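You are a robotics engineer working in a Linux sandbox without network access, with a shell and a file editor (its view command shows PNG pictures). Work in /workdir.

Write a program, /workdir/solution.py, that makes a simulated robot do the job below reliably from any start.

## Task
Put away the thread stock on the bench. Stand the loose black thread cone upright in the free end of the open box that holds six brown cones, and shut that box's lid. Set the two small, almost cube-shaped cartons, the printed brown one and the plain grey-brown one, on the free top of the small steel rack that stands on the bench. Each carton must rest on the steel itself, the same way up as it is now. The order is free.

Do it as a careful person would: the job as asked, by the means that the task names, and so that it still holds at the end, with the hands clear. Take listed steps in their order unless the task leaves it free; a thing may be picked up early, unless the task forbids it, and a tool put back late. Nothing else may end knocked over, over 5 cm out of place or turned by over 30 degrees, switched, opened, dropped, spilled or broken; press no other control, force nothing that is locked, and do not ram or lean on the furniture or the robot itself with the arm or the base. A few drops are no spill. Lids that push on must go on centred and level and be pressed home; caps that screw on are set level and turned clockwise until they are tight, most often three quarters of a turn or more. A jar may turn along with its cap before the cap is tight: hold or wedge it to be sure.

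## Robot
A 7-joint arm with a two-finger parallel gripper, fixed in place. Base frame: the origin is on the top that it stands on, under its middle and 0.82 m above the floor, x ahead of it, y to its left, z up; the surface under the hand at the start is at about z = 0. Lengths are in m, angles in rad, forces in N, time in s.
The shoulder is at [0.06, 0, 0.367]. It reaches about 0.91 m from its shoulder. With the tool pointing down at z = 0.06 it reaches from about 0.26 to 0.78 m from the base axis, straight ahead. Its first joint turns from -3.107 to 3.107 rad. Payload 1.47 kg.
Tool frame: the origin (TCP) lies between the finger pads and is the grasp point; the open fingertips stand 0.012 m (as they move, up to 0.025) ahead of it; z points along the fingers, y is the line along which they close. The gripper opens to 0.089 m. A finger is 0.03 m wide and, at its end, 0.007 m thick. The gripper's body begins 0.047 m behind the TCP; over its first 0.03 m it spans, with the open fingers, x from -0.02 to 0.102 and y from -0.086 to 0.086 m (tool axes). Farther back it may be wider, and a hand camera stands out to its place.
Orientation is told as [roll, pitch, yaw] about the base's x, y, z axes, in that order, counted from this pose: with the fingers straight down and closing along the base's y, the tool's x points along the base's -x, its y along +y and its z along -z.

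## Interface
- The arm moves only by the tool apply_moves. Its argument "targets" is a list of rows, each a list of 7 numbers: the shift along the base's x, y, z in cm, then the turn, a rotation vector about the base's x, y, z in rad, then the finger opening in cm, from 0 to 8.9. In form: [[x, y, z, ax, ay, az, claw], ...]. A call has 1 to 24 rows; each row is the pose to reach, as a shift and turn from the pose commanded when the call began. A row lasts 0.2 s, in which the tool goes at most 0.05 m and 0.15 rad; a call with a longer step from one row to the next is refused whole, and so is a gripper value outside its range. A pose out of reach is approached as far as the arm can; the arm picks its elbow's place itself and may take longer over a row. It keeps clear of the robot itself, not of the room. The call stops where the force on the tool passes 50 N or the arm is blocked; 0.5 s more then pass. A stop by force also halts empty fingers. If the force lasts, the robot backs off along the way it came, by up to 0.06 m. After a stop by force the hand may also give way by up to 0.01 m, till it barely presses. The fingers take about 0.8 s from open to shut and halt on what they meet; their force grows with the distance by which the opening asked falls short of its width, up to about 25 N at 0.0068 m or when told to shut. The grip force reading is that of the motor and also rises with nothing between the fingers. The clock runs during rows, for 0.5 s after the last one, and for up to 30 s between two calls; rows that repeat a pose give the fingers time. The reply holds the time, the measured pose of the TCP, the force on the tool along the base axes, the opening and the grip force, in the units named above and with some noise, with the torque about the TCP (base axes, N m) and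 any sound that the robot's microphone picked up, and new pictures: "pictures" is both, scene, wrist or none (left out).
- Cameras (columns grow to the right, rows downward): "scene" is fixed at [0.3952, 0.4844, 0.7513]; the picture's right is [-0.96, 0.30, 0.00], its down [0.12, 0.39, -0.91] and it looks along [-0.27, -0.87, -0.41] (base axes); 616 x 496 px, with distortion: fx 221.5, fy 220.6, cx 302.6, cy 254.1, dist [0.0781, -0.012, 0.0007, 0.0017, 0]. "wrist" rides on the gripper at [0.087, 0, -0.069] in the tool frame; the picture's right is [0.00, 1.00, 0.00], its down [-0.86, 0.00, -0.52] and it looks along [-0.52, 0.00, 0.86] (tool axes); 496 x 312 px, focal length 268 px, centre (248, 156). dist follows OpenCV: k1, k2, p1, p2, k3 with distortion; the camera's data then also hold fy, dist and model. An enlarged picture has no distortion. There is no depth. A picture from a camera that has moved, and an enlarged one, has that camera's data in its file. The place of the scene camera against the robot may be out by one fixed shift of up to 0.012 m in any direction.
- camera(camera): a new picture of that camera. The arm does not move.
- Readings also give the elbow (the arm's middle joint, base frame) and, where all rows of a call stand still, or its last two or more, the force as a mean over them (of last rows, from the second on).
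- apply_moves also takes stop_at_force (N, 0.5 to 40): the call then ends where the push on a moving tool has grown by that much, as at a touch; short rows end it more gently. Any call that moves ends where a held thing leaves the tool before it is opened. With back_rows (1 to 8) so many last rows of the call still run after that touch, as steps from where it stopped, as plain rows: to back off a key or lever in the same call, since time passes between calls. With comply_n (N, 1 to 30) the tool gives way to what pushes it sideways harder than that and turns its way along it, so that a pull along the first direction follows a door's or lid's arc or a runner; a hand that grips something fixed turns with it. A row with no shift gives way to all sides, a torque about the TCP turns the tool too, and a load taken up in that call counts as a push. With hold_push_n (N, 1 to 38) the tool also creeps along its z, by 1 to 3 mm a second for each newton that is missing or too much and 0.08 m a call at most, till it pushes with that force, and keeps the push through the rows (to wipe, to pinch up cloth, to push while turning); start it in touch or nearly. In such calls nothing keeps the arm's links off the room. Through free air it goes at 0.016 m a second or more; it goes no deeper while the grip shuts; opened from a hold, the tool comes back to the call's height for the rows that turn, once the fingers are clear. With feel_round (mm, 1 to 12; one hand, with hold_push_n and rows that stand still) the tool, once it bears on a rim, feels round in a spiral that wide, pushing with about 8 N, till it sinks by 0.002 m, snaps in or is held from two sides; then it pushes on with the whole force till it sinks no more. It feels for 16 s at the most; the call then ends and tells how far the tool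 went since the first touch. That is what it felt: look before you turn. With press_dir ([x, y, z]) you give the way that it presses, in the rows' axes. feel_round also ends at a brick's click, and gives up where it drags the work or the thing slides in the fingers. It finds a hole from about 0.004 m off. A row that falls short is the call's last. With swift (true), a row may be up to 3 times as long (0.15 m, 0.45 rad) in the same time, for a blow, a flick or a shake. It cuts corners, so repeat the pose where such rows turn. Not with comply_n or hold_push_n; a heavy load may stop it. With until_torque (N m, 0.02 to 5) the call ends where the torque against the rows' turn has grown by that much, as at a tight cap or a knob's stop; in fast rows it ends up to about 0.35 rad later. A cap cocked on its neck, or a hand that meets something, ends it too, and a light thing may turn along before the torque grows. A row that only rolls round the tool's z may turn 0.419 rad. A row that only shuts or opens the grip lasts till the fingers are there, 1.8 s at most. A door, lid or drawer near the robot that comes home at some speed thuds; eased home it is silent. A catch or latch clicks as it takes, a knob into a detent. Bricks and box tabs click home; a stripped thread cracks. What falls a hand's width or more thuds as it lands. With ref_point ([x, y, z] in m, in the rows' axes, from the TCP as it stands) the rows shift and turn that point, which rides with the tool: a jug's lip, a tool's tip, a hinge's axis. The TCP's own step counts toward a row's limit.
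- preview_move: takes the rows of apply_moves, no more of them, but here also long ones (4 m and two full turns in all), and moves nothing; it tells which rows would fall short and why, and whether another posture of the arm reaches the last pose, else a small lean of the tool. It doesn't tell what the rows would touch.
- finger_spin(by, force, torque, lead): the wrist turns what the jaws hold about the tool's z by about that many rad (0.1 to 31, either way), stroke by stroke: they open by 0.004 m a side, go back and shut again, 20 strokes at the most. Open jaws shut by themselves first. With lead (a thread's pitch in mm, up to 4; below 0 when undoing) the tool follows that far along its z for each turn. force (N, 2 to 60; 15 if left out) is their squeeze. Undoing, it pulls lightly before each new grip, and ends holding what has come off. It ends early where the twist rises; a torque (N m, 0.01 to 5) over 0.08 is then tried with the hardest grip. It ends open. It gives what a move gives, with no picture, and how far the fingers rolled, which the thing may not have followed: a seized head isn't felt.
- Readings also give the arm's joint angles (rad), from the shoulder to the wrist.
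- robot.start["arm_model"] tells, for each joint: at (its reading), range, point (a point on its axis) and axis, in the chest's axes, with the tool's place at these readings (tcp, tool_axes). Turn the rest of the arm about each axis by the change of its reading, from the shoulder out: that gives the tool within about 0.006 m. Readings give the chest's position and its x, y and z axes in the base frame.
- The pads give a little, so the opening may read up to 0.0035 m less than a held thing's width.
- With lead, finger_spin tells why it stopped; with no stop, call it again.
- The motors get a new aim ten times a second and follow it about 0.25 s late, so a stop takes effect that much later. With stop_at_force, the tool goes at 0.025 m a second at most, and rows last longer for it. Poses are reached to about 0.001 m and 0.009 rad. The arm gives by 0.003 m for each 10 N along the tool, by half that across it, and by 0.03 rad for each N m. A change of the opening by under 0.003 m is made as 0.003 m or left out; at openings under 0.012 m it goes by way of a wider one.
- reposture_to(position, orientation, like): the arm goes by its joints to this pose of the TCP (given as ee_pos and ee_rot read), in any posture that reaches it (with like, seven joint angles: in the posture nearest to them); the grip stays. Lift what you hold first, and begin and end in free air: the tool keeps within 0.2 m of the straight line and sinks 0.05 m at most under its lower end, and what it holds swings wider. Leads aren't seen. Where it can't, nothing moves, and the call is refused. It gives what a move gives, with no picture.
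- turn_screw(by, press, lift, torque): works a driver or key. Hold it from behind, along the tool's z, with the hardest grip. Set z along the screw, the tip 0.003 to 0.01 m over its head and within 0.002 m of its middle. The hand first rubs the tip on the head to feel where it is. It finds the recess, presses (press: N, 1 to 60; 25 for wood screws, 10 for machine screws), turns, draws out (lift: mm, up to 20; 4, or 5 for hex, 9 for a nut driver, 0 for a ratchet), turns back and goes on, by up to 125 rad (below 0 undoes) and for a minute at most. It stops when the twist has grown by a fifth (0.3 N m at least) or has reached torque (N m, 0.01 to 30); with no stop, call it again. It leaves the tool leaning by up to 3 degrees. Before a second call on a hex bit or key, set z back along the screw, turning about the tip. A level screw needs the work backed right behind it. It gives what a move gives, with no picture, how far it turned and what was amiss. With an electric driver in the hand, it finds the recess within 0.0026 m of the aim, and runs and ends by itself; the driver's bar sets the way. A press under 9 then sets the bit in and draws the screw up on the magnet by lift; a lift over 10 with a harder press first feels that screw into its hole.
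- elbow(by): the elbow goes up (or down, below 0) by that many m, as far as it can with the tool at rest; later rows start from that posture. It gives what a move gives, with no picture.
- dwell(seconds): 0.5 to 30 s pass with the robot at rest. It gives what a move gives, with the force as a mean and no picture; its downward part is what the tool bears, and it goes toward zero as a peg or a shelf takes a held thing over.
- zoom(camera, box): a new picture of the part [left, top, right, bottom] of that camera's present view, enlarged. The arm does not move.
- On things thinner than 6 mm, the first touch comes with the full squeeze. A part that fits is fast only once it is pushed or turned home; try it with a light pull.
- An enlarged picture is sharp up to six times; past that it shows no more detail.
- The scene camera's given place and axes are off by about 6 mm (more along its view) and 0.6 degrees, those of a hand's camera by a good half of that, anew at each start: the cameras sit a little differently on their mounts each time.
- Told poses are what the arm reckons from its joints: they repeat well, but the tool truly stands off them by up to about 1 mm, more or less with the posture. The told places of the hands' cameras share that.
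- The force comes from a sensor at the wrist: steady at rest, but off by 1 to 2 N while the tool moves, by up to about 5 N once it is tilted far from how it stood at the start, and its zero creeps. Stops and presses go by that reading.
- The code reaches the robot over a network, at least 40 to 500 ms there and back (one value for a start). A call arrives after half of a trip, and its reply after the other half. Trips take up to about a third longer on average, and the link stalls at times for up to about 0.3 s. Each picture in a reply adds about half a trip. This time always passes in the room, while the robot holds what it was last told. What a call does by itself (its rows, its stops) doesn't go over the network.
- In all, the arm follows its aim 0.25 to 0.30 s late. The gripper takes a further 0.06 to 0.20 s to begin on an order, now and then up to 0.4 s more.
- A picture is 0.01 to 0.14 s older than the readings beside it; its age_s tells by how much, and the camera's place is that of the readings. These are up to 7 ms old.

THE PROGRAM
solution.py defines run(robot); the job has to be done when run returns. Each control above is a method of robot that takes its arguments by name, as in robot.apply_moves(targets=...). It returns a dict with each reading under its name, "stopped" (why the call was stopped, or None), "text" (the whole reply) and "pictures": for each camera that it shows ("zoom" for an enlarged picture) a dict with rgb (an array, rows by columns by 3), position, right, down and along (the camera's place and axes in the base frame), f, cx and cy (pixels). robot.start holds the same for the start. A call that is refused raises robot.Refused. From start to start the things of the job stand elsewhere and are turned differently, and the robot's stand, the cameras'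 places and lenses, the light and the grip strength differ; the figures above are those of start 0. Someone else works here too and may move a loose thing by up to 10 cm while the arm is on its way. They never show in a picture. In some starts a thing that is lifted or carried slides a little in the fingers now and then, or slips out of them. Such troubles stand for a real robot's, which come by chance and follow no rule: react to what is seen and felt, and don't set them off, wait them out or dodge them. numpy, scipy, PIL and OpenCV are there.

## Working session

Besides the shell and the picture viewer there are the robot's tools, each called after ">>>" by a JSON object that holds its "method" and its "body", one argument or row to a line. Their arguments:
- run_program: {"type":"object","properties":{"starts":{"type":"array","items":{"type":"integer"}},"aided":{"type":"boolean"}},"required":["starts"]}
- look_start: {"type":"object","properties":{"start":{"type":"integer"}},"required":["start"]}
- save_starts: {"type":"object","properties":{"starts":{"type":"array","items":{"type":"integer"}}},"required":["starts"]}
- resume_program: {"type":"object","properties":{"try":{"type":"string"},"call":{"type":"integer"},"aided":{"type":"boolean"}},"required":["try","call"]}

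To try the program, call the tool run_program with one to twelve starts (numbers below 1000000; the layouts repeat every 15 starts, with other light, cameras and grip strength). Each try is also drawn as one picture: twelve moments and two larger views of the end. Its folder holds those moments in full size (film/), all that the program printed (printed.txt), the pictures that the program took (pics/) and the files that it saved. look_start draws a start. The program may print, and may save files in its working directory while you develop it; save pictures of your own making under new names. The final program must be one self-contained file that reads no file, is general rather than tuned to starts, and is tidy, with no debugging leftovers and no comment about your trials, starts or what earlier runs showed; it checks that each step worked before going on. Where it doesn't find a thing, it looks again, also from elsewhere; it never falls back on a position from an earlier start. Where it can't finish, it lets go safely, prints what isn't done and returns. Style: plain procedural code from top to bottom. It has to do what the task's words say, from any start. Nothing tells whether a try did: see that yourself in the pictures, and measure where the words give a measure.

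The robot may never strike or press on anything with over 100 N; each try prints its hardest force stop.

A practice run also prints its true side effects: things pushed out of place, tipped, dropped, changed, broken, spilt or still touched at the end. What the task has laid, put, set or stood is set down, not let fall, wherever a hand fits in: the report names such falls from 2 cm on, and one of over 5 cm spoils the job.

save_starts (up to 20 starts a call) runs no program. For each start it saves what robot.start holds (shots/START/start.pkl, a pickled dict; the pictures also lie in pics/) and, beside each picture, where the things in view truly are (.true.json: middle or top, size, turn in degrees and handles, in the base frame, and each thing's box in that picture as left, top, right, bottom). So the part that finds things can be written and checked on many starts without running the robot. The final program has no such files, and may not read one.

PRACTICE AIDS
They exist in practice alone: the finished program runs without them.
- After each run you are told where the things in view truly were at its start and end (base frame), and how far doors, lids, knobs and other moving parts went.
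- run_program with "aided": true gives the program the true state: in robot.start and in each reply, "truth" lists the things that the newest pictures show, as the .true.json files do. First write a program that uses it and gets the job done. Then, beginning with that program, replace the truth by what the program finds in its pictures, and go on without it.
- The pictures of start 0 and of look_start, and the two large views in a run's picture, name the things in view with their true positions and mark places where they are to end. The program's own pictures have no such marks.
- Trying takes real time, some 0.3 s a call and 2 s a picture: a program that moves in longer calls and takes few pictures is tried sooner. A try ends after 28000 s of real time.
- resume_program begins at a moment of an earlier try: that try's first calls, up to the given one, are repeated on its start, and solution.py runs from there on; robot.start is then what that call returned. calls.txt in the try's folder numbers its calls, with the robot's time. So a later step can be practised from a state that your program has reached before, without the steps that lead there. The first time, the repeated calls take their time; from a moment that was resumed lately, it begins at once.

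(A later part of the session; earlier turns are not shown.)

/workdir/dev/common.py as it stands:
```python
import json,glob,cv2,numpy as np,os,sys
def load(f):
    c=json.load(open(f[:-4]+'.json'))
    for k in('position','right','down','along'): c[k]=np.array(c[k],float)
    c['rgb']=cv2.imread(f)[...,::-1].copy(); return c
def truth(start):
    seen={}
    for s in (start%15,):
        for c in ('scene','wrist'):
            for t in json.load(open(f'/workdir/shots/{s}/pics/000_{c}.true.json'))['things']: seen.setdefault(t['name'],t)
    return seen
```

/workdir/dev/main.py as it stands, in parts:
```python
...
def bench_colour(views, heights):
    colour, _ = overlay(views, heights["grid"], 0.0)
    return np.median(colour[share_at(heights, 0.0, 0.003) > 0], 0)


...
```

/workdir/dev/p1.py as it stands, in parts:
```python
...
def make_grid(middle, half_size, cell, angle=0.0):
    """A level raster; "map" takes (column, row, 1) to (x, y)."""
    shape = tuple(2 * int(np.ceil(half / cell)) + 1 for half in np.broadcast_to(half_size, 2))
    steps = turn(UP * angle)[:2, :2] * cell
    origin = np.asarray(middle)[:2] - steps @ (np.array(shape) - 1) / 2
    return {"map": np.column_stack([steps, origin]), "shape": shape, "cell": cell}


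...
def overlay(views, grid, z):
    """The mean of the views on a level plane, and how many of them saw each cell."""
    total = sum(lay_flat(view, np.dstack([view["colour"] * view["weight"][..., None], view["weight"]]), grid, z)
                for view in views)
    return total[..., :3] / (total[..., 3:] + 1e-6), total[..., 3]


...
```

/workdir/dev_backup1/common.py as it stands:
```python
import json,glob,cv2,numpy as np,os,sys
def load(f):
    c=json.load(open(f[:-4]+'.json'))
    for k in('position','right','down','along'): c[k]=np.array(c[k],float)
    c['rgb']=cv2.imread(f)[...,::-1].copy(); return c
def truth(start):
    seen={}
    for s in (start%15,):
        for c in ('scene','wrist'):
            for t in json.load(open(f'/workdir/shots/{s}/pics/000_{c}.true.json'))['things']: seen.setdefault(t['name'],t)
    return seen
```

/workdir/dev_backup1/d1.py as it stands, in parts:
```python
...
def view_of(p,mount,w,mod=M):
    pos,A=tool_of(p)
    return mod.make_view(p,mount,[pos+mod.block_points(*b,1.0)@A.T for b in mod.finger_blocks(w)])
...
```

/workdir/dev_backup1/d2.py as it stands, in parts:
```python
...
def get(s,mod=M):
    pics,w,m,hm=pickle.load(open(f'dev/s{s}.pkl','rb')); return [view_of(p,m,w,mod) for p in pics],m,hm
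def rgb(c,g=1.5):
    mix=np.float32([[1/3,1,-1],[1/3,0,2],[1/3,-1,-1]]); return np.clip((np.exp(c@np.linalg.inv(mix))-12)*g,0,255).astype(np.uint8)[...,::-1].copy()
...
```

```bash
cd /workdir/dev; cat p5.py
```

```text
# ---------------------------------------------------------------- surveying

def look_from(job, poses):
    """Views from those of these poses that the hand can take up in free air."""
    fields, views = obstacles(job["scene"]), []
    set_opening(job, 0.0)
    for pose in map(into_reach, poses):
        if clearance(fields, hand_points(0.0), pose) >= 0.02:
            travel(job, pose)
            views.append(look(job))
    if len(views) < 3:
        raise Setback("there is no room to look from")
    return views


def sweep(job, low, high):
    """Views down on the bench along two arcs between these bearings, from other places each time."""
    low, high = np.clip([low, high], *BEARING_RANGE)
    angles = np.linspace(low, high, int(np.ceil((high - low) / 0.3)) + 1 + job["surveys"] // 3)
    places = [(SWING_RADII[1], angle, -np.pi / 2) for angle in angles] + [(0.28, angle, np.pi / 2) for angle in angles[::-1]]
    z = 0.565 - 0.015 * job["surveys"]
    return look_from(job, [(at_height(SHOULDER, z) + radius * level(angle), hand_axes(angle + roll, -0.4))
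                           for radius, angle, roll in places])


def look_round(job, point, variant=0):
    """Views of one place from six sides; each variant has viewpoints of its own."""
    inner = np.clip(apart(point, SHOULDER) - 0.15, 0.33, 0.56)
    z = 0.52 + max(point[2] - 0.1, 0.0) / 2 + 0.02 * (variant % 2)
    poses = []
    for outward, side in ((0.0, -1), (0.0, 0), (0.0, 1), (0.1, 1), (0.1, 0), (0.1, -1)):
        angle = np.clip(bearing(point), *BEARING_RANGE) + side * (0.12 - 0.02 * (variant % 3)) / (inner + outward)
        camera = at_height(SHOULDER, z) + (inner + outward) * level(angle)
        axes = hand_axes(angle, -CAMERA_TILT - np.arctan2((point - camera) @ level(angle), z - point[2]))
        poses.append((camera - axes @ CAMERA, axes))
    return look_from(job, poses)


def find_things(job, views, heights, names):
    """Note where the views show these things; None for those that they do not show."""
    scene = job["scene"]
    scene.update(dict.fromkeys(names))
    for name in names:
        if name == "rack":
            scene[name] = find_rack(views, heights)
        elif name == "box":
            scene[name] = find_box(views)
        elif name == CONE:
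            scene[name] = find_cone(views, scene)
            if scene[name] is None and name in job["last seen"]:
                scene[name] = find_lying_cone(views, scene, job["last seen"][name])
        else:
            scene[name] = find_carton(views, heights, scene, name)
        if scene[name]:
            job["last seen"][name] = scene[name]["top"]
            if name == CONE:
                scene["other cones"] += find_other_cones(views, scene)


def survey(job):
    """Look over the bench about the hand, on later calls all of it, and map it with the things not yet found."""
    scene, here = job["scene"], bearing(job["pose"][0])
    missing = [name for name in THINGS if scene[name] is None]
    job["surveys"] += 1
    views = sweep(job, *((here - 1.25, here + 1.25) if job["surveys"] == 1 else BEARING_RANGE))
    job["mount"] = calibrate(views, job["mount"])
    find_things(job, views, measure_heights(views), [name for name in missing if name in ("rack", "box")])
    if scene["box"] and ("box" in missing or CONE in missing):
        views += look_round(job, scene["box"]["top"], job["surveys"] - 1)
    heights = measure_heights(views)
    scene["bench"], scene["bare spots"] = bench_colour(views, heights), bare_spots(heights)
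    find_things(job, views, heights, [name for name in missing if name != "rack"])
    scene["clutter"] = clutter_heights(scene, heights)


def look_again(job, names, variant):
    """Find these things anew about the places where they were last."""
    names = [name for name in names if name in job["last seen"]]
    views = [view for name in names for view in look_round(job, job["last seen"][name], variant)]
    if views:
        find_things(job, views, measure_heights(views), names)


def locate(job, names):
    """Make sure that the places of these things are known."""
    for _ in range(2):
        if job["surveys"] < SURVEYS and not all(job["scene"][name] for name in names):
            survey(job)
    for name in names:
        if job["scene"][name] is None:
            raise Setback(f"the {name} was not found")


def confirm_outline(view, thing, outlines):
    """The thing's top as a close view shows it, if it still stands where it was found."""
    here = find_rectangle([view], thing["top"], outlines, 0.008, thing["angle"], 0.1)
    anywhere = fit_rectangle([view], thing["top"], np.radians(np.arange(0, 180, 3)), outlines, 0.1, 0.0015)
    if here["score"] < max(0.25, anywhere["score"] - 0.05):
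        raise Setback("it does not stand where it should")
    return here


def confirm_tube(view, top, reach):
    """The top of the cone's tube as a close view shows it, if it stands within reach of this place."""
    tubes = [point for point, _ in find_tubes([view], make_grid(top, reach + 0.025, 0.0005), top[2], True)
             if apart(point, top) < reach]
    if not tubes:
        raise Setback(f"the {CONE} does not stand where it should")
    return tubes[0]


# ---------------------------------------------------------------- choosing hand poses

def rating(job, fields, points, poses):
    """How well these poses suit: their clearance, less what they ask of the arm; under HOPELESS if they will not do."""
    roll = max(abs(to_polar(pose)[5]) for pose in poses)
    strain = max(6 * overreach(pose) + 0.2 * overreach(pose, 0.025) for pose in poses)
    strain += 0.001 * roll + 0.015 * max(0.0, roll - EASY_ROLL)
    strain += 0.02 * sum(np.linalg.norm(poses[0][0] - point) < 0.015 and np.linalg.norm(poses[0][1] - axes) < 0.3
                         for point, axes in job["failed poses"])
    room = min(clearance(fields, points, pose) for pose in poses) if strain < 0.2 else -1.0
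    return (min(room, 0.016) if room >= 0 else -0.06) + 0.1 * room - strain


def with_ways(pose):
    """A grasp, with the way to it along the fingers and the way straight up from it."""
    return [backed(pose, d) for d in np.linspace(0, 0.15, 7)] + [shifted(pose, UP * d) for d in (0.04, 0.08, 0.13)]


def best_of(job, fields, points, options):
    """(rating, pose) of the best of these (pose, handicap)."""
    return max(((rating(job, fields, points, with_ways(pose)) - handicap, pose) for pose, handicap in options),
               key=lambda option: option[0])


def in_hand(pose, points):
    return (points - pose[0]) @ pose[1]


def carton_points(carton, size, depth):
    """Points on a block of this size from a carton's top down to this depth."""
    points = block_points((-size[0] / 2, -size[1] / 2, -depth), (size[0] / 2, size[1] / 2, 0.0), 0.012)
    return carton["top"] + points @ turn(UP * carton["angle"]).T


def cone_points(cone):
    """Points on the black cone as it stands or lies."""
    points = np.array([radius * level(angle) + UP * (z - CONE_HEIGHT / 2) for angle in np.arange(12) * np.pi / 6
                       for z, radius in ((0.0, CONE_RADIUS), (0.035, 0.019), (0.072, 0.016), (CONE_HEIGHT, TUBE_RADIUS))])
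    if is_lying(cone):
        return at_height(cone["top"], LYING_HEIGHT) + points @ turn(level(cone["angle"] + np.pi / 2) * LYING_TILT).T
    return cone["top"] + points - UP * CONE_HEIGHT / 2


def is_lying(cone):
    return "angle" in cone


def lean_of(pose):
    return np.arcsin(-pose[1][2, 0])


def cone_grip_point(top):
    return top - UP * (CONE_HEIGHT - CONE_GRASP_HEIGHT)


def plan_cone_grasp(job, fields, lean):
    point = cone_grip_point(job["scene"][CONE]["top"])
    return best_of(job, fields, hand_points(CONE_OPENING),
                   [((point, hand_axes(heading, lean)), 0.0) for heading in np.radians(np.arange(0, 360, 15))])


def plan_cone_place(job, fields, lean):
    box = job["scene"]["box"]
    middle = at_height(box["top"], BOX_FLOOR + CONE_GRASP_HEIGHT) + box["free_way"] * np.mean(box["free_span"])
    return best_of(job, fields, hand_points(CONE_OPENING),
                   [((middle + box["front"] * shift, hand_axes(heading_of(box["front"]) + angle, lean)),
                     0.1 * abs(shift) + 0.0005 * abs(angle))
                    for shift in (0.0, 0.007, 0.014) for angle in np.radians(np.arange(-180, 180, 15))])


def plan_cone(job):
    """(rating, grasp) that suits both the cone's place and the box; the hand keeps its lean between them."""
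    fields = obstacles(job["scene"], CONE)
    plans = []
    for lean in np.arange(-0.5, 0.51, 0.1):
        (taking, grasp), (putting, _) = plan_cone_grasp(job, fields, lean), plan_cone_place(job, fields, lean)
        plans.append((min(taking, putting) + 0.2 * (taking + putting) - 0.004 * abs(lean), grasp))
    return max(plans, key=lambda plan: plan[0])


def plan_cone_rescue(job):
    """(grasp, lean to set it down with) for a cone that lies or is too far off to go straight into the box."""
    cone, fields = job["scene"][CONE], obstacles(job["scene"], CONE)
    if not is_lying(cone):
        _, grasp = max((plan_cone_grasp(job, fields, lean) for lean in np.arange(-0.8, 0.61, 0.1)), key=lambda plan: plan[0])
        return grasp, lean_of(grasp)
    plans = []
    for side in (1, -1):
        for lean in np.arange(-1.15, 0.71, 0.1):
            axes = hand_axes(heading_of(side * level(cone["angle"])), lean)
            lowest = (hand_points(CONE_WIDTH) @ axes.T)[:, 2].min()
            grasp = at_height(cone["top"], 0.0065 - lowest), axes
            upright_lean = lean - side * LYING_TILT
            rightable = -1.35 < upright_lean < 0.7
            score = rating(job, fields, hand_points(LYING_OPENING), with_ways(grasp)) - 0.5 * max(0.0, grasp[0][2] - 0.033)
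            plans.append((score + 0.02 * rightable - 0.004 * abs(lean), grasp, upright_lean if rightable else lean))
    return max(plans, key=lambda plan: plan[0])[1:]


def plan_cone_parking(job, lean):
    """A pose with this lean that sets the held cone on a bare part of the bench, within easy reach."""
    scene, load = job["scene"], job["held"]["own points"]
    z = -(load @ hand_axes(0.0, lean).T)[:, 2].min()
    handy = scene["box"]["top"] + scene["box"]["front"] * 0.17
    spots = sorted((spot for spot in scene["bare spots"] if 0.4 < apart(spot, SHOULDER) < 0.62), key=lambda spot: apart(spot, handy))
    if not spots:
        raise Setback("there is no bare spot on the bench")
    room = block_points((-0.05, -0.05, 0.03 - z), (0.05, 0.05, 0.05 - z), 0.02) @ hand_axes(0.0, lean)
    return best_of(job, obstacles(scene, CONE), np.vstack([hand_points(LYING_OPENING), room]),
                   [((at_height(spot, z), hand_axes(heading, lean)), 0.01 * apart(spot, handy))
                    for spot in spots[:16] for heading in np.radians(np.arange(0, 360, 30))])[1]


def carton_opening(name):
    return min(OPEN, CARTONS[name]["size"][1] + 0.013)


def way_in(grasp, sidestep):
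    """The stations on the way to a grasp; a sidestep leads in under the rack's edge."""
    outside = shifted(grasp, sidestep)
    return [backed(outside, 0.15), backed(outside, 0.075)] + [backed(grasp, 0.07)] * bool(sidestep.any()) + [grasp]


def way_out(grasp, sidestep):
    return [shifted(grasp, UP * 0.02), shifted(grasp, UP * 0.02 + sidestep), shifted(grasp, UP * 0.12 + sidestep)]


def between(stations):
    """The stations of a way that keeps its orientation, with poses in between."""
    return [(point, a[1]) for a, b in zip(stations, stations[1:])
            for point in np.linspace(a[0], b[0], 2 + int(np.linalg.norm(b[0] - a[0]) / 0.025))]


def plan_carton(job, name):
    """(rating, grasp, sidestep) across the carton's narrow way."""
    kind, carton, rack = CARTONS[name], job["scene"][name], job["scene"]["rack"]
    fields, hand = obstacles(job["scene"], name), hand_points(carton_opening(name))
    point = carton["top"] + UP * (TOP_SAG - CARTON_GRASP_DEPTH)
    plans = []
    for sidestep in (rack["front"] * distance for distance in (0.0, 0.04, 0.08)):
        for heading in (carton["angle"], carton["angle"] + np.pi):
            for lean in np.arange(-0.5, 0.51, 0.1):
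                for shift in (0.0, -0.01, 0.01, -0.02, 0.02):
                    grasp = point + level(heading) * shift, hand_axes(heading, lean)
                    load = in_hand(grasp, carton_points(carton, np.array(kind["size"]) - 0.02, 0.05))
                    score = min(rating(job, fields, hand, between(way_in(grasp, sidestep)[::-1])),
                                rating(job, fields, np.vstack([hand, load]), between([grasp] + way_out(grasp, sidestep))))
                    plans.append((score - 0.012 * abs(lean) - 0.4 * abs(shift) - 0.1 * np.linalg.norm(sidestep), grasp, sidestep))
        if max(plan[0] for plan in plans) > 0.005:
            break
    return max(plans, key=lambda plan: plan[0])


def plan_carton_place(job, name):
    """(pose, carton's top) for the held carton on the rack: at the back if that is free, else in front."""
    kind, rack, grasp = CARTONS[name], job["scene"]["rack"], job["held"]["grasp"]
    carton = job["scene"][name]
    points = np.vstack([hand_points(carton_opening(name)), in_hand(grasp, carton_points(carton, kind["size"], 0.05))])
    offset = (grasp[0] - carton["top"]) @ grasp[1]
    tops = [rack["top"] + rack["front"] * slot + rack["open_way"] * 0.008 + UP * (kind["height"] - TOP_SAG) for slot in RACK_SLOTS]
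    turns = [hand_axes(heading_of(side * rack["open_way"]), lean_of(grasp)) for side in (1, -1)]
    _, place = best_of(job, obstacles(job["scene"], name), points,
                       [((top + axes @ offset, axes), 0.025 * number) for number, top in enumerate(tops) for axes in turns])
    return place, place[0] - place[1] @ offset


def plan_lid_sweep(job):
    """The path on which the shut fingertips swing the lid over, from behind it to the box's rim."""
    box = job["scene"]["box"]
    fields = obstacles(job["scene"] | {"box": None})
    angles = np.linspace(min(box["lid"] + 0.45, 2.35), 0.2, 16)
    tips = [on_lid(box, angle + 0.1, 0.085) - box["front"] * 0.012 * np.sin(angle) for angle in angles]
    tips = [tips[0] - box["front"] * 0.02] + tips[1:-1] + [on_lid(box, 0.0, 0.085) + UP * 0.028]
    paths = []
    for shift in (0.0, -0.04, 0.04, -0.08, 0.08):
        for lean in np.arange(-0.4, 0.41, 0.1):
            for side in (1, -1):
                axes = turn(level(bearing(box["top"]) + np.pi / 2) * lean) @ hand_axes(heading_of(side * box["front"]))
                path = [backed((tip + box["free_way"] * shift, axes), fingertip_reach(0.0)) for tip in tips]
                path = [shifted(path[0], UP * 0.08)] + path
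                score = rating(job, fields, hand_points(0.0), path[:2] + path[5::4] + [shifted(path[-1], -UP * 0.03)])
                paths.append((score - 0.05 * abs(shift) - 0.02 * abs(lean) + 0.002 * side, path))
    return max(paths, key=lambda path: path[0])[1]


# ---------------------------------------------------------------- the job

def reach_to(job, station, grasp):
    """Go on toward a grasp, stopping at the first touch, and remember the way back."""
    job["way back"].insert(0, job["pose"])
    try:
        move(job, [station], 0.025, stop_at_force=4)
    except Setback:
        job["failed poses"].append(grasp)
        raise


def take_up(job, name, width, squeeze, points, sidestep):
    """Close on a thing of this width and shape, check that it is held and lift it."""
    grasp, opening = job["pose"], job["opening"]
    set_opening(job, width - squeeze)
    job["held"] = {"name": name, "least width": width - 0.012, "opening": opening, "grasp": grasp,
                   "home": shifted(grasp, sidestep), "own points": in_hand(grasp, points),
                   "points": in_hand(grasp, np.vstack([points, points - UP * SLIDE]))}
    check_grip(job)
    move(job, way_out(grasp, sidestep), 0.08)
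    job["way back"] = []


def let_go(job):
    """Open the fingers as wide as they came and rise from the thing."""
    held, job["held"] = job["held"], None
    job["last seen"][held["name"]] = job["pose"][0]
    set_opening(job, held["opening"])
    move(job, [shifted(job["pose"], UP * 0.07)], 0.05)


def set_down(job, place):
    """Lower what is held by touch until it stands at this pose, and let go."""
    touched = feel_down(job, place[0][2] - 0.018, 3)
    if not touched or job["pose"][0][2] > place[0][2] + SLIDE + 0.005:
        job["failed poses"].append(place)
        raise Setback(f"the {job['held']['name']} did not come to rest at the expected height")
    let_go(job)


def confirm_box(job, view):
    """Check the box's place in a close view; returns by how much it had to be corrected."""
    box = job["scene"]["box"]
    shift = confirm_outline(view, box, box_outlines())["top"] - box["top"]
    box["top"] = box["top"] + shift
    return shift


def take_cone(job, grasp):
    cone = job["scene"][CONE]
    set_opening(job, LYING_OPENING if is_lying(cone) else CONE_OPENING)
    travel(job, backed(grasp, 0.15))
    for distance in (0.07, 0.0):
        if not is_lying(cone):
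            cone["top"] = confirm_tube(look(job), cone["top"], 0.012)
            grasp = cone_grip_point(cone["top"]), grasp[1]
        reach_to(job, backed(grasp, distance), grasp)
    take_up(job, CONE, CONE_WIDTH, 0.018, cone_points(cone), np.zeros(3))


def rescue_cone(job):
    """Bring the cone to a bare part of the bench, upright if the grasp allows it, and find it there."""
    grasp, lean = plan_cone_rescue(job)
    take_cone(job, grasp)
    place = plan_cone_parking(job, lean)
    travel(job, shifted(place, UP * (SLIDE + 0.04)))
    set_down(job, place)
    look_again(job, (CONE,), 0)
    locate(job, (CONE,))


def stow_cone(job):
    """Stand the black cone in the free end of the box."""
    scene = job["scene"]
    locate(job, ("box", CONE))
    for _ in range(3):
        score, grasp = (-1.0, None) if is_lying(scene[CONE]) else plan_cone(job)
        if score > HOPELESS / 2:
            break
        if in_free_end(scene["box"], scene[CONE]["top"]) and not is_lying(scene[CONE]):
            return
        rescue_cone(job)
    else:
        raise Setback(f"no grasp takes the {CONE} into the box")
    take_cone(job, grasp)

    _, place = plan_cone_place(job, obstacles(scene, CONE), lean_of(grasp))
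    travel(job, shifted(place, UP * 0.15))
    place = shifted(place, confirm_box(job, look(job)))
    move(job, [shifted(place, UP * 0.135)], 0.08)
    set_down(job, place)
    move(job, [shifted(place, UP * 0.11), backed(shifted(place, UP * 0.05), 0.1)], 0.08)
    view = look(job)
    confirm_box(job, view)
    scene[CONE]["top"] = confirm_tube(view, at_height(place[0], BOX_FLOOR + CONE_HEIGHT), 0.02)


def shut_lid(job):
    """Swing the lid over and press it home."""
    box = job["scene"]["box"]
    path = plan_lid_sweep(job)
    set_opening(job, 0.0)
    travel(job, path[0])
    move(job, path[1:2], 0.025, stop_at_force=4)
    move(job, path[2:], 0.05)
    tip_drop = -(hand_points(0.0) @ path[-1][1].T)[:, 2].min()
    for force in (15, 25, 38):
        touched = feel_down(job, BOX_RIM + tip_drop - 0.02, force)
        if job["pose"][0][2] - tip_drop < BOX_RIM + 0.004:
            break
    move(job, [shifted(job["pose"], UP * 0.05), backed(shifted(job["pose"], UP * 0.05), 0.08)], 0.08)
    views = [look(job)]
    move(job, [shifted(job["pose"], box["free_way"] * 0.06)], 0.1)
    views.append(look(job))
    z, _ = surface_height(views, on_lid(box, 0.0, 0.09), box["angle"], (0.22, 0.02), 0.015)
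    if not touched or z > BOX_RIM + 0.006:
        raise Setback("the lid is not down")
    box["lid"] = 0.0


def rests_on_rack(scene, name):
    carton, rack = scene[name], scene["rack"]
    return (abs(carton["top"][2] - CARTONS[name]["height"] - rack["top"][2]) < 0.01
            and all(within(rack, RACK_FREE_SIZE, corner) for corner in corners(carton["top"], carton["angle"], CARTONS[name]["size"])))


def shelve_carton(job, name):
    """Set a carton on the rack's free top."""
    locate(job, ("rack", name))
    kind, carton = CARTONS[name], job["scene"][name]
    score, grasp, sidestep = plan_carton(job, name)
    if score < HOPELESS and rests_on_rack(job["scene"], name):
        return
    set_opening(job, carton_opening(name))
    travel(job, way_in(grasp, sidestep)[0])
    for station in range(1, len(way_in(grasp, sidestep))):
        seen = confirm_outline(look(job), carton, kind["outlines"])
        twist = turn(UP * (seen["angle"] - carton["angle"]))
        grasp = seen["top"] + twist @ (grasp[0] - carton["top"]), twist @ grasp[1]
        carton.update(seen)
        reach_to(job, way_in(grasp, sidestep)[station], grasp)
    take_up(job, name, kind["size"][1], 0.005, carton_points(carton, kind["size"], kind["height"]), sidestep)

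    place, top = plan_carton_place(job, name)
    travel(job, shifted(place, UP * (SLIDE + 0.03)))
    set_down(job, place)
    move(job, [backed(shifted(place, UP * 0.04), 0.08)], 0.08)
    carton.update(top=top, angle=heading_of(place[1][:, 0]))
    carton.update(confirm_outline(look(job), carton, kind["outlines"]))


def clear_hand(job):
    """After a setback: draw back, and return what is held to where it stood."""
    way, job["way back"] = job["way back"], []
    follow(job, way or [into_reach(shifted(job["pose"], UP * 0.1))], 0.025, stop_at_force=15)
    if job["held"]:
        home = job["held"]["home"]
        travel(job, shifted(home, UP * 0.12))
        feel_down(job, home[0][2] - 0.012, 3)
        let_go(job)


def recover(job, name, attempt):
    """Get ready to try a step anew; a box whose lid hides the cones keeps its known place."""
    clear_hand(job)
    box = job["scene"]["box"]
    look_again(job, {CONE: ("box", CONE), LID: ("box",)}.get(name, (name,)), attempt)
    if name == LID and (job["scene"]["box"] is None or apart(job["scene"]["box"]["top"], box["top"]) > 0.15):
        job["scene"]["box"], job["last seen"]["box"] = box, box["top"]


def persist(job, name, step, *arguments):
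    """Carry out a step, anew after each setback; returns whether it got done."""
    troubles = Setback, job["robot"].Refused
    for attempt in range(TRIES):
        try:
            if attempt:
                recover(job, name, attempt)
            step(job, *arguments)
            return True
        except troubles as trouble:
            print(f"{name}: {trouble}")
    with suppress(*troubles):
        clear_hand(job)
    with suppress(*troubles):
        if job["held"]:
            feel_down(job, 0.03, 3)
            let_go(job)
    return False


def easier_first(job):
    """The cartons' names; taking the one with more room first makes room for the other."""
    scene = job["scene"]
    return sorted(CARTONS, key=lambda name: -plan_carton(job, name)[0] if scene[name] and scene["rack"] else 2.0)


def run(robot):
    scene = dict.fromkeys(THINGS) | {"other cones": [], "bare spots": [], "clutter": np.zeros(ROOM["shape"], np.float32)}
    job = {"robot": robot, "scene": scene, "opening": OPEN, "mount": np.zeros(6), "held": None,
           "surveys": 0, "last seen": {}, "way back": [], "failed poses": []}
    record(job, robot.start)

    done = {CONE: persist(job, CONE, stow_cone)}
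    done[LID] = done[CONE] and persist(job, LID, shut_lid)
    for name in easier_first(job):
        done[name] = persist(job, name, shelve_carton, name)

    with suppress(Setback, robot.Refused):
        follow(job, [into_reach(shifted(job["pose"], UP * 0.05))], 0.1)
    left = [name for name in done if not done[name]]
    print("Not done: " + ", ".join(left) if left else "The job is done.")
```

```bash
cd /workdir/dev; cat tail.py d12.py d10.py d9.py d2.py ev.py ed.py
```

```text
# ---- dev logging
import sys, time, pickle
_run, _record = run, record
np.set_printoptions(precision=4, suppress=True, linewidth=220)
_last = {}
def record(job, reply):
    _record(job, reply)
    _last["n"] = _last.get("n", -1) + 1
    st = (reply.get("stopped") or "")[:110]
    print(f"  [{_last['n']}] t={reply['t']} pos={reply['ee_pos']} rot={reply['ee_rot']} F={reply['force']} w={reply['grip_width']} g={reply['grip_force']} J={reply['joint angles']} {reply.get('heard') or ''} {st}")
    for t in reply.get("truth", []):
        if t["name"] in ("Sitarvik thread box", "grey thread box") or (t["name"] == "thread cone" and abs(t["size"][2] - 0.083) < 0.002) or (t["name"] == "lid" and abs(t["pivot"][2] - 0.098) < 0.01 and t["now"] > 0.5):
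            key = (t.get("pivot") or t["centre"], t.get("yaw"), t.get("tilt"), t.get("now"))
            old = _last.get(t["name"])
            if old is None or np.linalg.norm(np.subtract(old[0], key[0])) > 0.002 or old[2] != key[2] or old[3] != key[3]:
                print("      TRUTH", t["name"], key)
                _last[t["name"]] = key
    return reply
def _logged(name, show):
    f = globals()[name]
    def g(*a, **k):
        t0 = time.process_time()
        try:
            r = f(*a, **k)
        except Setback as e:
            print(f"> {name} SETBACK {e}"); raise
        print(f"> {name} ({time.process_time() - t0:.1f}s)", show(r, *a)); sys.stdout.flush()
        return r
    globals()[name] = g
def _pose(p): return f"{p[0]} head={np.degrees(heading_of(p[1][:, 0])):.0f} lean={lean_of(p):.2f} roll={to_polar(p)[5]:.2f}"
_logged("find_things", lambda r, job, views, h, names: (len(views), job["mount"], {k: job["scene"][k] for k in list(names) + ["other cones"]}))
_logged("route", lambda r, job, goal: (round(max(p[0][2] for l, _ in r for p in l), 3), [m for _, m in r]))
_logged("confirm_tube", lambda r, v, top, reach: (r, r - top))
_logged("confirm_outline", lambda r, v, th, o: (r, r["top"] - th["top"]))
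_logged("plan_cone", lambda r, job: (round(r[0], 4), _pose(r[1])))
_logged("plan_carton", lambda r, job, name: (name, round(r[0], 4), _pose(r[1]), r[2]))
_logged("plan_cone_rescue", lambda r, job: (_pose(r[0]), r[1]))
_logged("plan_cone_parking", lambda r, job, lean: _pose(r))
_logged("plan_lid_sweep", lambda r, job: (_pose(r[1]), r[-1][0]))
_logged("surface_height", lambda r, *a: r)
_logged("set_down", lambda r, job, place, *a: _pose(place))
def run(robot):
    out = sys.stdout
    sys.stdout = open("log.txt", "w")
    try:
        _run(robot)
    finally:
        sys.stdout.flush(); sys.stdout = out
        print("".join(l[:200] for l in open("log.txt") if l[0] not in " >")[-900:])
import sys; sys.path.insert(0,'dev')
from d2 import *
np.set_printoptions(precision=3,suppress=True,linewidth=200)
P='runs/009_start3/pics/'
v0,m,hm=get(3); sc={'bench':M.bench_colour(v0,hm)}
fs=[f for f in sorted(glob.glob(P+'*wrist.png')) if 200<=int(os.path.basename(f)[:3])<=243]
views=[view_of(load(f),m,0.0) for f in fs]
c=np.array([.12,.75,.019])
for vs in (views[-3:],views[-6:],v0[-3:],v0):
    t=time.time(); print(M.find_lying_cone(vs,sc,c),time.time()-t)
for s in (0,2,3,7,11,12,14):
    views,m,hm=get(s); b=M.find_box(views); sp=M.bare_spots(hm)
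    T=M.find_tubes(views, M.covered_grid(views, 0.0015), M.BROWN_CONE_TOP, True)
    print(s,len(sp),[(round(v,2),round(float(M.sharpness(views,p)),2)) for p,v in T if M.within(b,M.BOX_SIZE,p)],max([float(M.sharpness(views,p)) for p,v in T if not M.within(b,M.BOX_SIZE,p)],default=0))
    handy=b['top']+b['front']*.17; sp=sorted((q for q in sp if .4<M.apart(q,M.SHOULDER)<.62),key=lambda q:M.apart(q,handy)); print('   ',len(sp),[q[:2].round(2).tolist() for q in sp[:16:3]])
import sys; sys.path.insert(0,'dev')
from d9 import *
def show(job,n):
    t=time.time(); r,g,ss=M.plan_carton(job,n); job['held']={'grasp':g,'name':n}; p,top=M.plan_carton_place(job,n)
    print(' ',n[:5],round(r,4),P(g),ss,round(M.apart(g[0],job['scene'][n]['top']),3),'|',P(p),round(time.time()-t,1)); return p,top
if __name__=='__main__':
  for s in (0,3,7):
    job={'scene':true_scene(s),'failed poses':[]}; print('==',s)
    r,g=M.plan_cone(job); print(' cone',round(r,4),P(g))
    for n in M.CARTONS:
        p,top=show(job,n); job['scene'][n]={'top':top,'angle':M.heading_of(p[1][:,0])}
  job={'scene':true_scene(4),'failed poses':[]}; n=list(M.CARTONS)[0]
  job['scene'][n]['top'][:2]=[0.2778,0.3705]; show(job,n)
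import sys; sys.path.insert(0,'dev')
from d2 import *
np.set_printoptions(precision=3,suppress=True,linewidth=200)
def true_scene(s):
    T=truth(s); lid=T['lid']; ax=np.array(lid['axis']); fr=np.cross(M.UP,ax)
    box=dict(top=M.at_height(np.array(lid['pivot'])+fr*0.053,M.BOX_RIM),angle=M.heading_of(ax),front=fr,free_way=-ax,free_span=(0.023,0.126),lid=np.radians(105))
    c=M.at_height(T['thread cone']['centre'],0.083)
    sc={'box':box,M.CONE:{'top':c},'rack':dict(top=np.array(T['bench rack shelf']['top']),angle=M.heading_of(fr),front=fr,open_way=ax),
        'other cones':[M.at_height(c+ax*.11-fr*.04,.107),M.at_height(c+ax*.12-fr*.12,.107)],'clutter':np.zeros(M.ROOM['shape'],np.float32)}
    for n,tn,off in zip(M.CARTONS,('Sitarvik thread box','grey thread box'),(90,0)):
        sc[n]=dict(top=M.at_height(T[tn]['centre'],M.CARTONS[n]['height']-M.TOP_SAG),angle=np.radians(T[tn]['yaw']+off))
    green=box['top']-ax*0.677+fr*0.05
    M.paint(M.ROOM,sc['clutter'],M.at_height(green,.13),box['angle'],(0.26,0.125),lambda o:0.13)
    return sc
def P(p): return f"{p[0]} head={np.degrees(M.heading_of(p[1][:, 0])):.0f} lean={M.lean_of(p):.2f} roll={M.to_polar(p)[5]:.2f}"
if __name__=='__main__':
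  for s in range(15):
    job={'scene':true_scene(s),'failed poses':[]}; print('==',s)
    if s in(0,1,3,7,12):
        t=time.time(); g=M.plan_cone(job); F=M.obstacles(job['scene'],M.CONE); r,p=M.plan_cone_place(job,F,M.lean_of(g))
        print(' cone',P(g),M.clearance(F,M.hand_points(.064),g),'| place',round(r,4),P(p),M.clearance(F,M.hand_points(.052),p),round(time.time()-t,1))
        t=time.time(); L=M.plan_lid_sweep(job); print(' lid',P(L[1]),L[-1][0],round(time.time()-t,1))
    for n in M.CARTONS:
        t=time.time(); r,g=M.plan_carton(job,n); print(' ',n[:5],round(r,4),P(g),M.clearance(M.obstacles(job['scene'],n),M.hand_points(M.carton_opening(n)),g),round(M.apart(g[0],job['scene'][n]['top']),3),round(time.time()-t,1))
import sys; sys.path.insert(0,'dev')
from d1 import *
def get(s,mod=M):
    pics,w,m,hm=pickle.load(open(f'dev/s{s}.pkl','rb')); return [view_of(p,m,w,mod) for p in pics],m,hm
def rgb(c,g=1.5):
    mix=np.float32([[1/3,1,-1],[1/3,0,2],[1/3,-1,-1]]); return np.clip((np.exp(c@np.linalg.inv(mix))-12)*g,0,255).astype(np.uint8)[...,::-1].copy()
if __name__=='__main__':
    views,m,hm=get(0)
    g=M.make_grid([0,0.05],0.25,0.001); a=rgb(M.overlay(get(7)[0],g,0.1)[0])
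    for x in np.arange(-0.2,0.25,0.05): cv2.putText(a,f'{x:.2f}',(int(M.grid_cells(g,[x,0])[0]),12),0,.35,(0,255,255)); cv2.line(a,(int(M.grid_cells(g,[x,0])[0]),0),(int(M.grid_cells(g,[x,0])[0]),500),(0,255,255),1)
    for y in np.arange(-0.15,0.3,0.05): cv2.putText(a,f'{y:.2f}',(0,int(M.grid_cells(g,[0,y])[1])),0,.35,(0,255,255)); cv2.line(a,(0,int(M.grid_cells(g,[0,y])[1])),(500,int(M.grid_cells(g,[0,y])[1])),(0,255,255),1)
    P='runs/005_start0/pics/'
    o=[a]
    v=view_of(load(P+'053_wrist.png'),m,.089); o.append(rgb(M.overlay([v],M.make_grid([.163,-.221],.075,.0003,np.radians(131)),0.1)[0],2)[:501,:501])
    v=view_of(load(P+'069_wrist.png'),m,.089); o.append(rgb(M.overlay([v],M.make_grid([.04,-.22],.075,.0003,np.radians(90)),0.085)[0],2)[:501,:501])
    v=view_of(load(P+'005_wrist.png'),m,.07); o.append(rgb(M.overlay([v],M.make_grid([.55,-.12],.05,.0002),0.083)[0],2)[:501,:501])
    v=view_of(load(P+'017_wrist.png'),m,.055); o.append(rgb(M.overlay([v],M.make_grid([.48,-.27],.15,.0006),0.097)[0],2)[:501,:501])
    v=view_of(load(P+'045_wrist.png'),m,.0); o.append(rgb(M.overlay([v],M.make_grid([.48,-.27],.15,.0006),0.099)[0],2)[:501,:501])
    for k in o[1:]: cv2.drawMarker(k,(250,250),(0,255,0),cv2.MARKER_CROSS,8)
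    cv2.imwrite('v/a.png',np.vstack([np.hstack(o[:3]),np.hstack(o[3:])]))
import sys,re
# usage: ev.py run from to  (call numbers)  |  ev.py run  (list setbacks)
L=open(f'/workdir/runs/{sys.argv[1]}/log.txt').read().split('\n')
n=-1
for l in L:
    m=re.match(r'  \[(\d+)\]',l)
    if m: n=int(m[1])
    if len(sys.argv)==2:
        if l and l[0] not in ' >': print(n,l[:110])
    elif int(sys.argv[2])<=n<=int(sys.argv[3]):
        if l.startswith(('> plan_carton','> surface','> find_things','> route')) and len(sys.argv)<5: continue
        if l.startswith("> route") and "r" not in sys.argv[4:5]: continue
        l=re.sub(r' rot=\[[^]]*\]','',l); l=re.sub(r' t=[\d.]+','',l)
        l=re.sub(r' F=\[[^]]*\]','',l) if 'j' in sys.argv[4:5] else l
        if len(sys.argv)<5: l=re.sub(r' J=\[[^]]*\]','',l)
        l=l.replace('np.float64','').replace('array','').replace(', ',',').replace('the force on the tool ','').replace('      TRUTH','   T')
        l=re.sub(r'(\.\d{4})\d+',r'\1',l)
        print(l[:150 if len(sys.argv)<5 else 170])
def sub(f,a,b):
    s=open('/workdir/dev/'+f).read(); assert s.count(a)==1,(f,a,s.count(a)); open('/workdir/dev/'+f,'w').write(s.replace(a,b))
def between(f,a,b,new):
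    s=open('/workdir/dev/'+f).read(); i=s.index(a); j=s.index(b,i+1) if b else len(s); open('/workdir/dev/'+f,'w').write(s[:i]+new+s[j:])
```

```bash
cd /workdir; cat dev/d1.py | head -30; cat > dev/d13.py <<'E'
import sys; sys.path.insert(0,'dev')
from d2 import *
np.set_printoptions(precision=3,suppress=True,linewidth=200)
P='runs/009_start3/pics/'
v0,m,hm=get(3)
fs=[f for f in sorted(glob.glob(P+'*wrist.png'))]
print([os.path.basename(f)[:3] for f in fs])
fs=[f for f in fs if 225<=int(os.path.basename(f)[:3])<=243]
views=[view_of(load(f),m,0.0) for f in fs]
g=M.make_grid([.137,.765],0.1,0.0005)
o=[rgb(M.overlay(vs,g,M.LYING_HEIGHT)[0],2) for vs in ([views[-1]],[views[-2]],[views[-3]],views[-3:])]
cv2.imwrite('v/a.png',np.hstack(o))
E
python3 dev/d13.py
```

```text
import sys; sys.path.insert(0,'dev')
from common import *
import main as M, pickle, time
def tool_of(p):
    R=np.array([p['right'],p['down'],p['along']])   # rows
    C=np.array([[0,1,0],[-0.8558,0,-0.5172],[-0.5172,0,0.8558]])
    A=R.T@C; return p['position']-A@np.array([0.087,0,-0.069]),A
def view_of(p,mount,w,mod=M):
    pos,A=tool_of(p)
    return mod.make_view(p,mount,[pos+mod.block_points(*b,1.0)@A.T for b in mod.finger_blocks(w)])
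if __name__=='__main__':
  for run,s,w in [('004',0,.089)]+[('006',s,0.0) for s in (2,3,7,11,12,14)]:
    pics=[load(f) for f in sorted(glob.glob(f'runs/{run}_start{s}/pics/*wrist.png'))[1:]]
    t=time.time(); views=[view_of(p,np.zeros(6),w) for p in pics]; m=M.calibrate(views,np.zeros(6)); t1=time.time()
    hm=M.measure_heights(views); print(s,(m*1000).round(1),t1-t,time.time()-t1,hm['grid']['shape'])
    pickle.dump((pics,w,m,hm),open(f'dev/s{s}.pkl','wb'))
['000', '005', '009', '012', '015', '018', '021', '025', '028', '037', '039', '043', '045', '049', '051', '055', '057', '062', '065', '068', '075', '078', '091', '093', '095', '099', '100', '102', '106', '109', '116', '118', '122', '124', '127', '130', '133', '138', '141', '143', '149', '152', '164', '166', '170', '173', '175', '178', '182', '188', '190', '194', '196', '199', '201', '204', '209', '211', '214', '218', '220', '228', '231', '234', '236', '239', '241', '245', '251', '253', '256', '258', '262', '264', '267', '271', '275', '277', '291', '293', '296', '298', '301', '304', '309', '311', '314', '316', '319', '322', '326', '328', '331', '344', '346', '349', '352', '355', '357', '362', '365', '368', '370', '373', '375', '379', '381', '385', '398', '401', '403', '406', '408', '410', '416', '418', '421', '423', '426', '428', '431', '434', '436', '449', '451', '455', '458', '460', '462', '467', '469', '472', '474', '477', '479', '484', '487', '489', '502', '504', '507', '510', '512', '514', '519', '521', '524', '526', '530', '532', '536', '538', '541', '553', '556', '558', '561', '563', '565', '570', '572', '576', '578', '581', '583', '587', '589', '592', '605', '607', '610', '612', '615', '617', '622', '624', '627', '629', '632', '634', '639', '641', '644', '657', '660', '663', '666', '668', '670', '675', '677',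 '680', '682', '685', '687', '691', '693', '696', '709', '712', '715', '717', '720', '722', '727', '729', '732', '735', '738', '740', '743', '746', '748', '760', '764', '767', '770', '772', '774', '779', '781', '784', '786', '789', '791', '795', '797', '800', '812', '814', '817', '820', '822', '824', '829', '831', '834', '836', '839', '841', '845', '847', '849', '861', '863', '866', '868', '871', '873', '878', '880', '883', '885', '889', '891', '895', '897', '900', '911', '914', '916', '919', '921', '923', '929', '931', '934', '936', '939', '941', '945', '947', '950', '962', '964', '967', '971', '973', '975', '980', '982', '985', '987', '990', '992', '996', '998']
```

View /workdir/v/a.png

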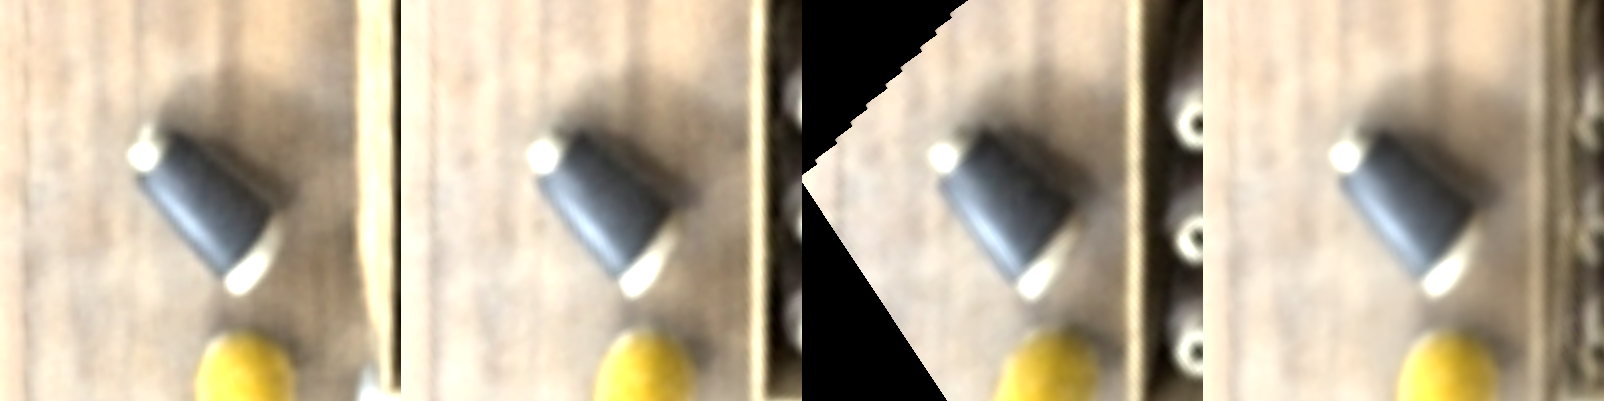

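```bash
cd /workdir; cat > dev/d13.py <<'E'
import sys; sys.path.insert(0,'dev')
from d2 import *
np.set_printoptions(precision=2,suppress=True,linewidth=200)
P='runs/009_start3/pics/'
v0,m,hm=get(3)
fs=[f for f in sorted(glob.glob(P+'*wrist.png')) if 225<=int(os.path.basename(f)[:3])<=243]
views=[view_of(load(f),m,0.0) for f in fs]
g=M.make_grid([.137,.765],0.2,0.001)
c,seen=M.overlay(views[-3:],g,M.LYING_HEIGHT)
b=np.median(c[seen>0.5],0); print(b, M.bench_colour(v0,hm))
d=c-b
o=[rgb(c,2)]+[cv2.cvtColor(np.clip(128+d[...,k]*s,0,255).astype(np.uint8),cv2.COLOR_GRAY2BGR) for k,s in ((0,100),(1,250),(2,250))]
cv2.imwrite('v/a.png',np.hstack(o))
ang=np.arctan2(0.742-0.795,0.108-0.16)
gg=M.make_grid([.137,.765],(0.001,0.04),0.004,ang)
c,_=M.overlay(views[-3:],gg,M.LYING_HEIGHT); print((c[:,1]-b).T)
gg=M.make_grid([.137,.765],(0.056,0.001),0.004,ang)
c,_=M.overlay(views[-3:],gg,M.LYING_HEIGHT); print((c[1]-b).T)
for s in (0,2,3,7,11,12,14):
    v,m,hm=get(s); print(s,M.bench_colour(v,hm))
E
python3 dev/d13.py
```

```text
[4.8  0.2  0.04] [4.81 0.19 0.03]
[[ 0.08  0.05  0.03  0.01 -0.05 -0.1   0.01  0.01 -0.26 -0.5  -0.67 -0.8  -0.91 -1.01 -1.13 -1.12 -1.05 -1.05 -0.92 -0.7  -0.58]
 [-0.06 -0.06 -0.06 -0.07 -0.13 -0.24 -0.33 -0.37 -0.37 -0.35 -0.31 -0.28 -0.24 -0.2  -0.14 -0.09 -0.01  0.05  0.08  0.08  0.1 ]
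 [-0.   -0.    0.01 -0.01 -0.02 -0.03 -0.03 -0.04 -0.04 -0.04 -0.05 -0.05 -0.06 -0.04  0.01 -0.03  0.   -0.01 -0.02  0.01  0.  ]]
[[-0.33 -0.29 -0.19  0.04  0.13 -0.04 -0.59 -0.82 -0.78 -0.76 -0.73 -0.69 -0.68 -0.68 -0.67 -0.66 -0.62 -0.57 -0.57 -0.57 -0.56 -0.33  0.13  0.22  0.18  0.01 -0.05 -0.03 -0.01]
 [ 0.06  0.04 -0.   -0.07 -0.09 -0.11 -0.18 -0.26 -0.29 -0.31 -0.3  -0.34 -0.32 -0.33 -0.31 -0.33 -0.33 -0.34 -0.33 -0.33 -0.32 -0.21 -0.14 -0.12 -0.11 -0.08 -0.05 -0.04 -0.03]
 [ 0.01  0.01  0.03  0.03  0.04  0.03 -0.   -0.04 -0.04 -0.02 -0.05 -0.06 -0.05 -0.04 -0.05 -0.05 -0.04 -0.04 -0.06 -0.05 -0.03  0.01  0.04  0.04  0.03  0.02  0.   -0.01 -0.02]]
0 [4.73 0.5  0.07]
2 [4.67 0.43 0.08]
3 [4.81 0.19 0.03]
7 [4.65 0.38 0.04]
11 [4.89 0.3  0.04]
12 [4.46 0.32 0.05]
14 [4.55 0.41 0.05]
```

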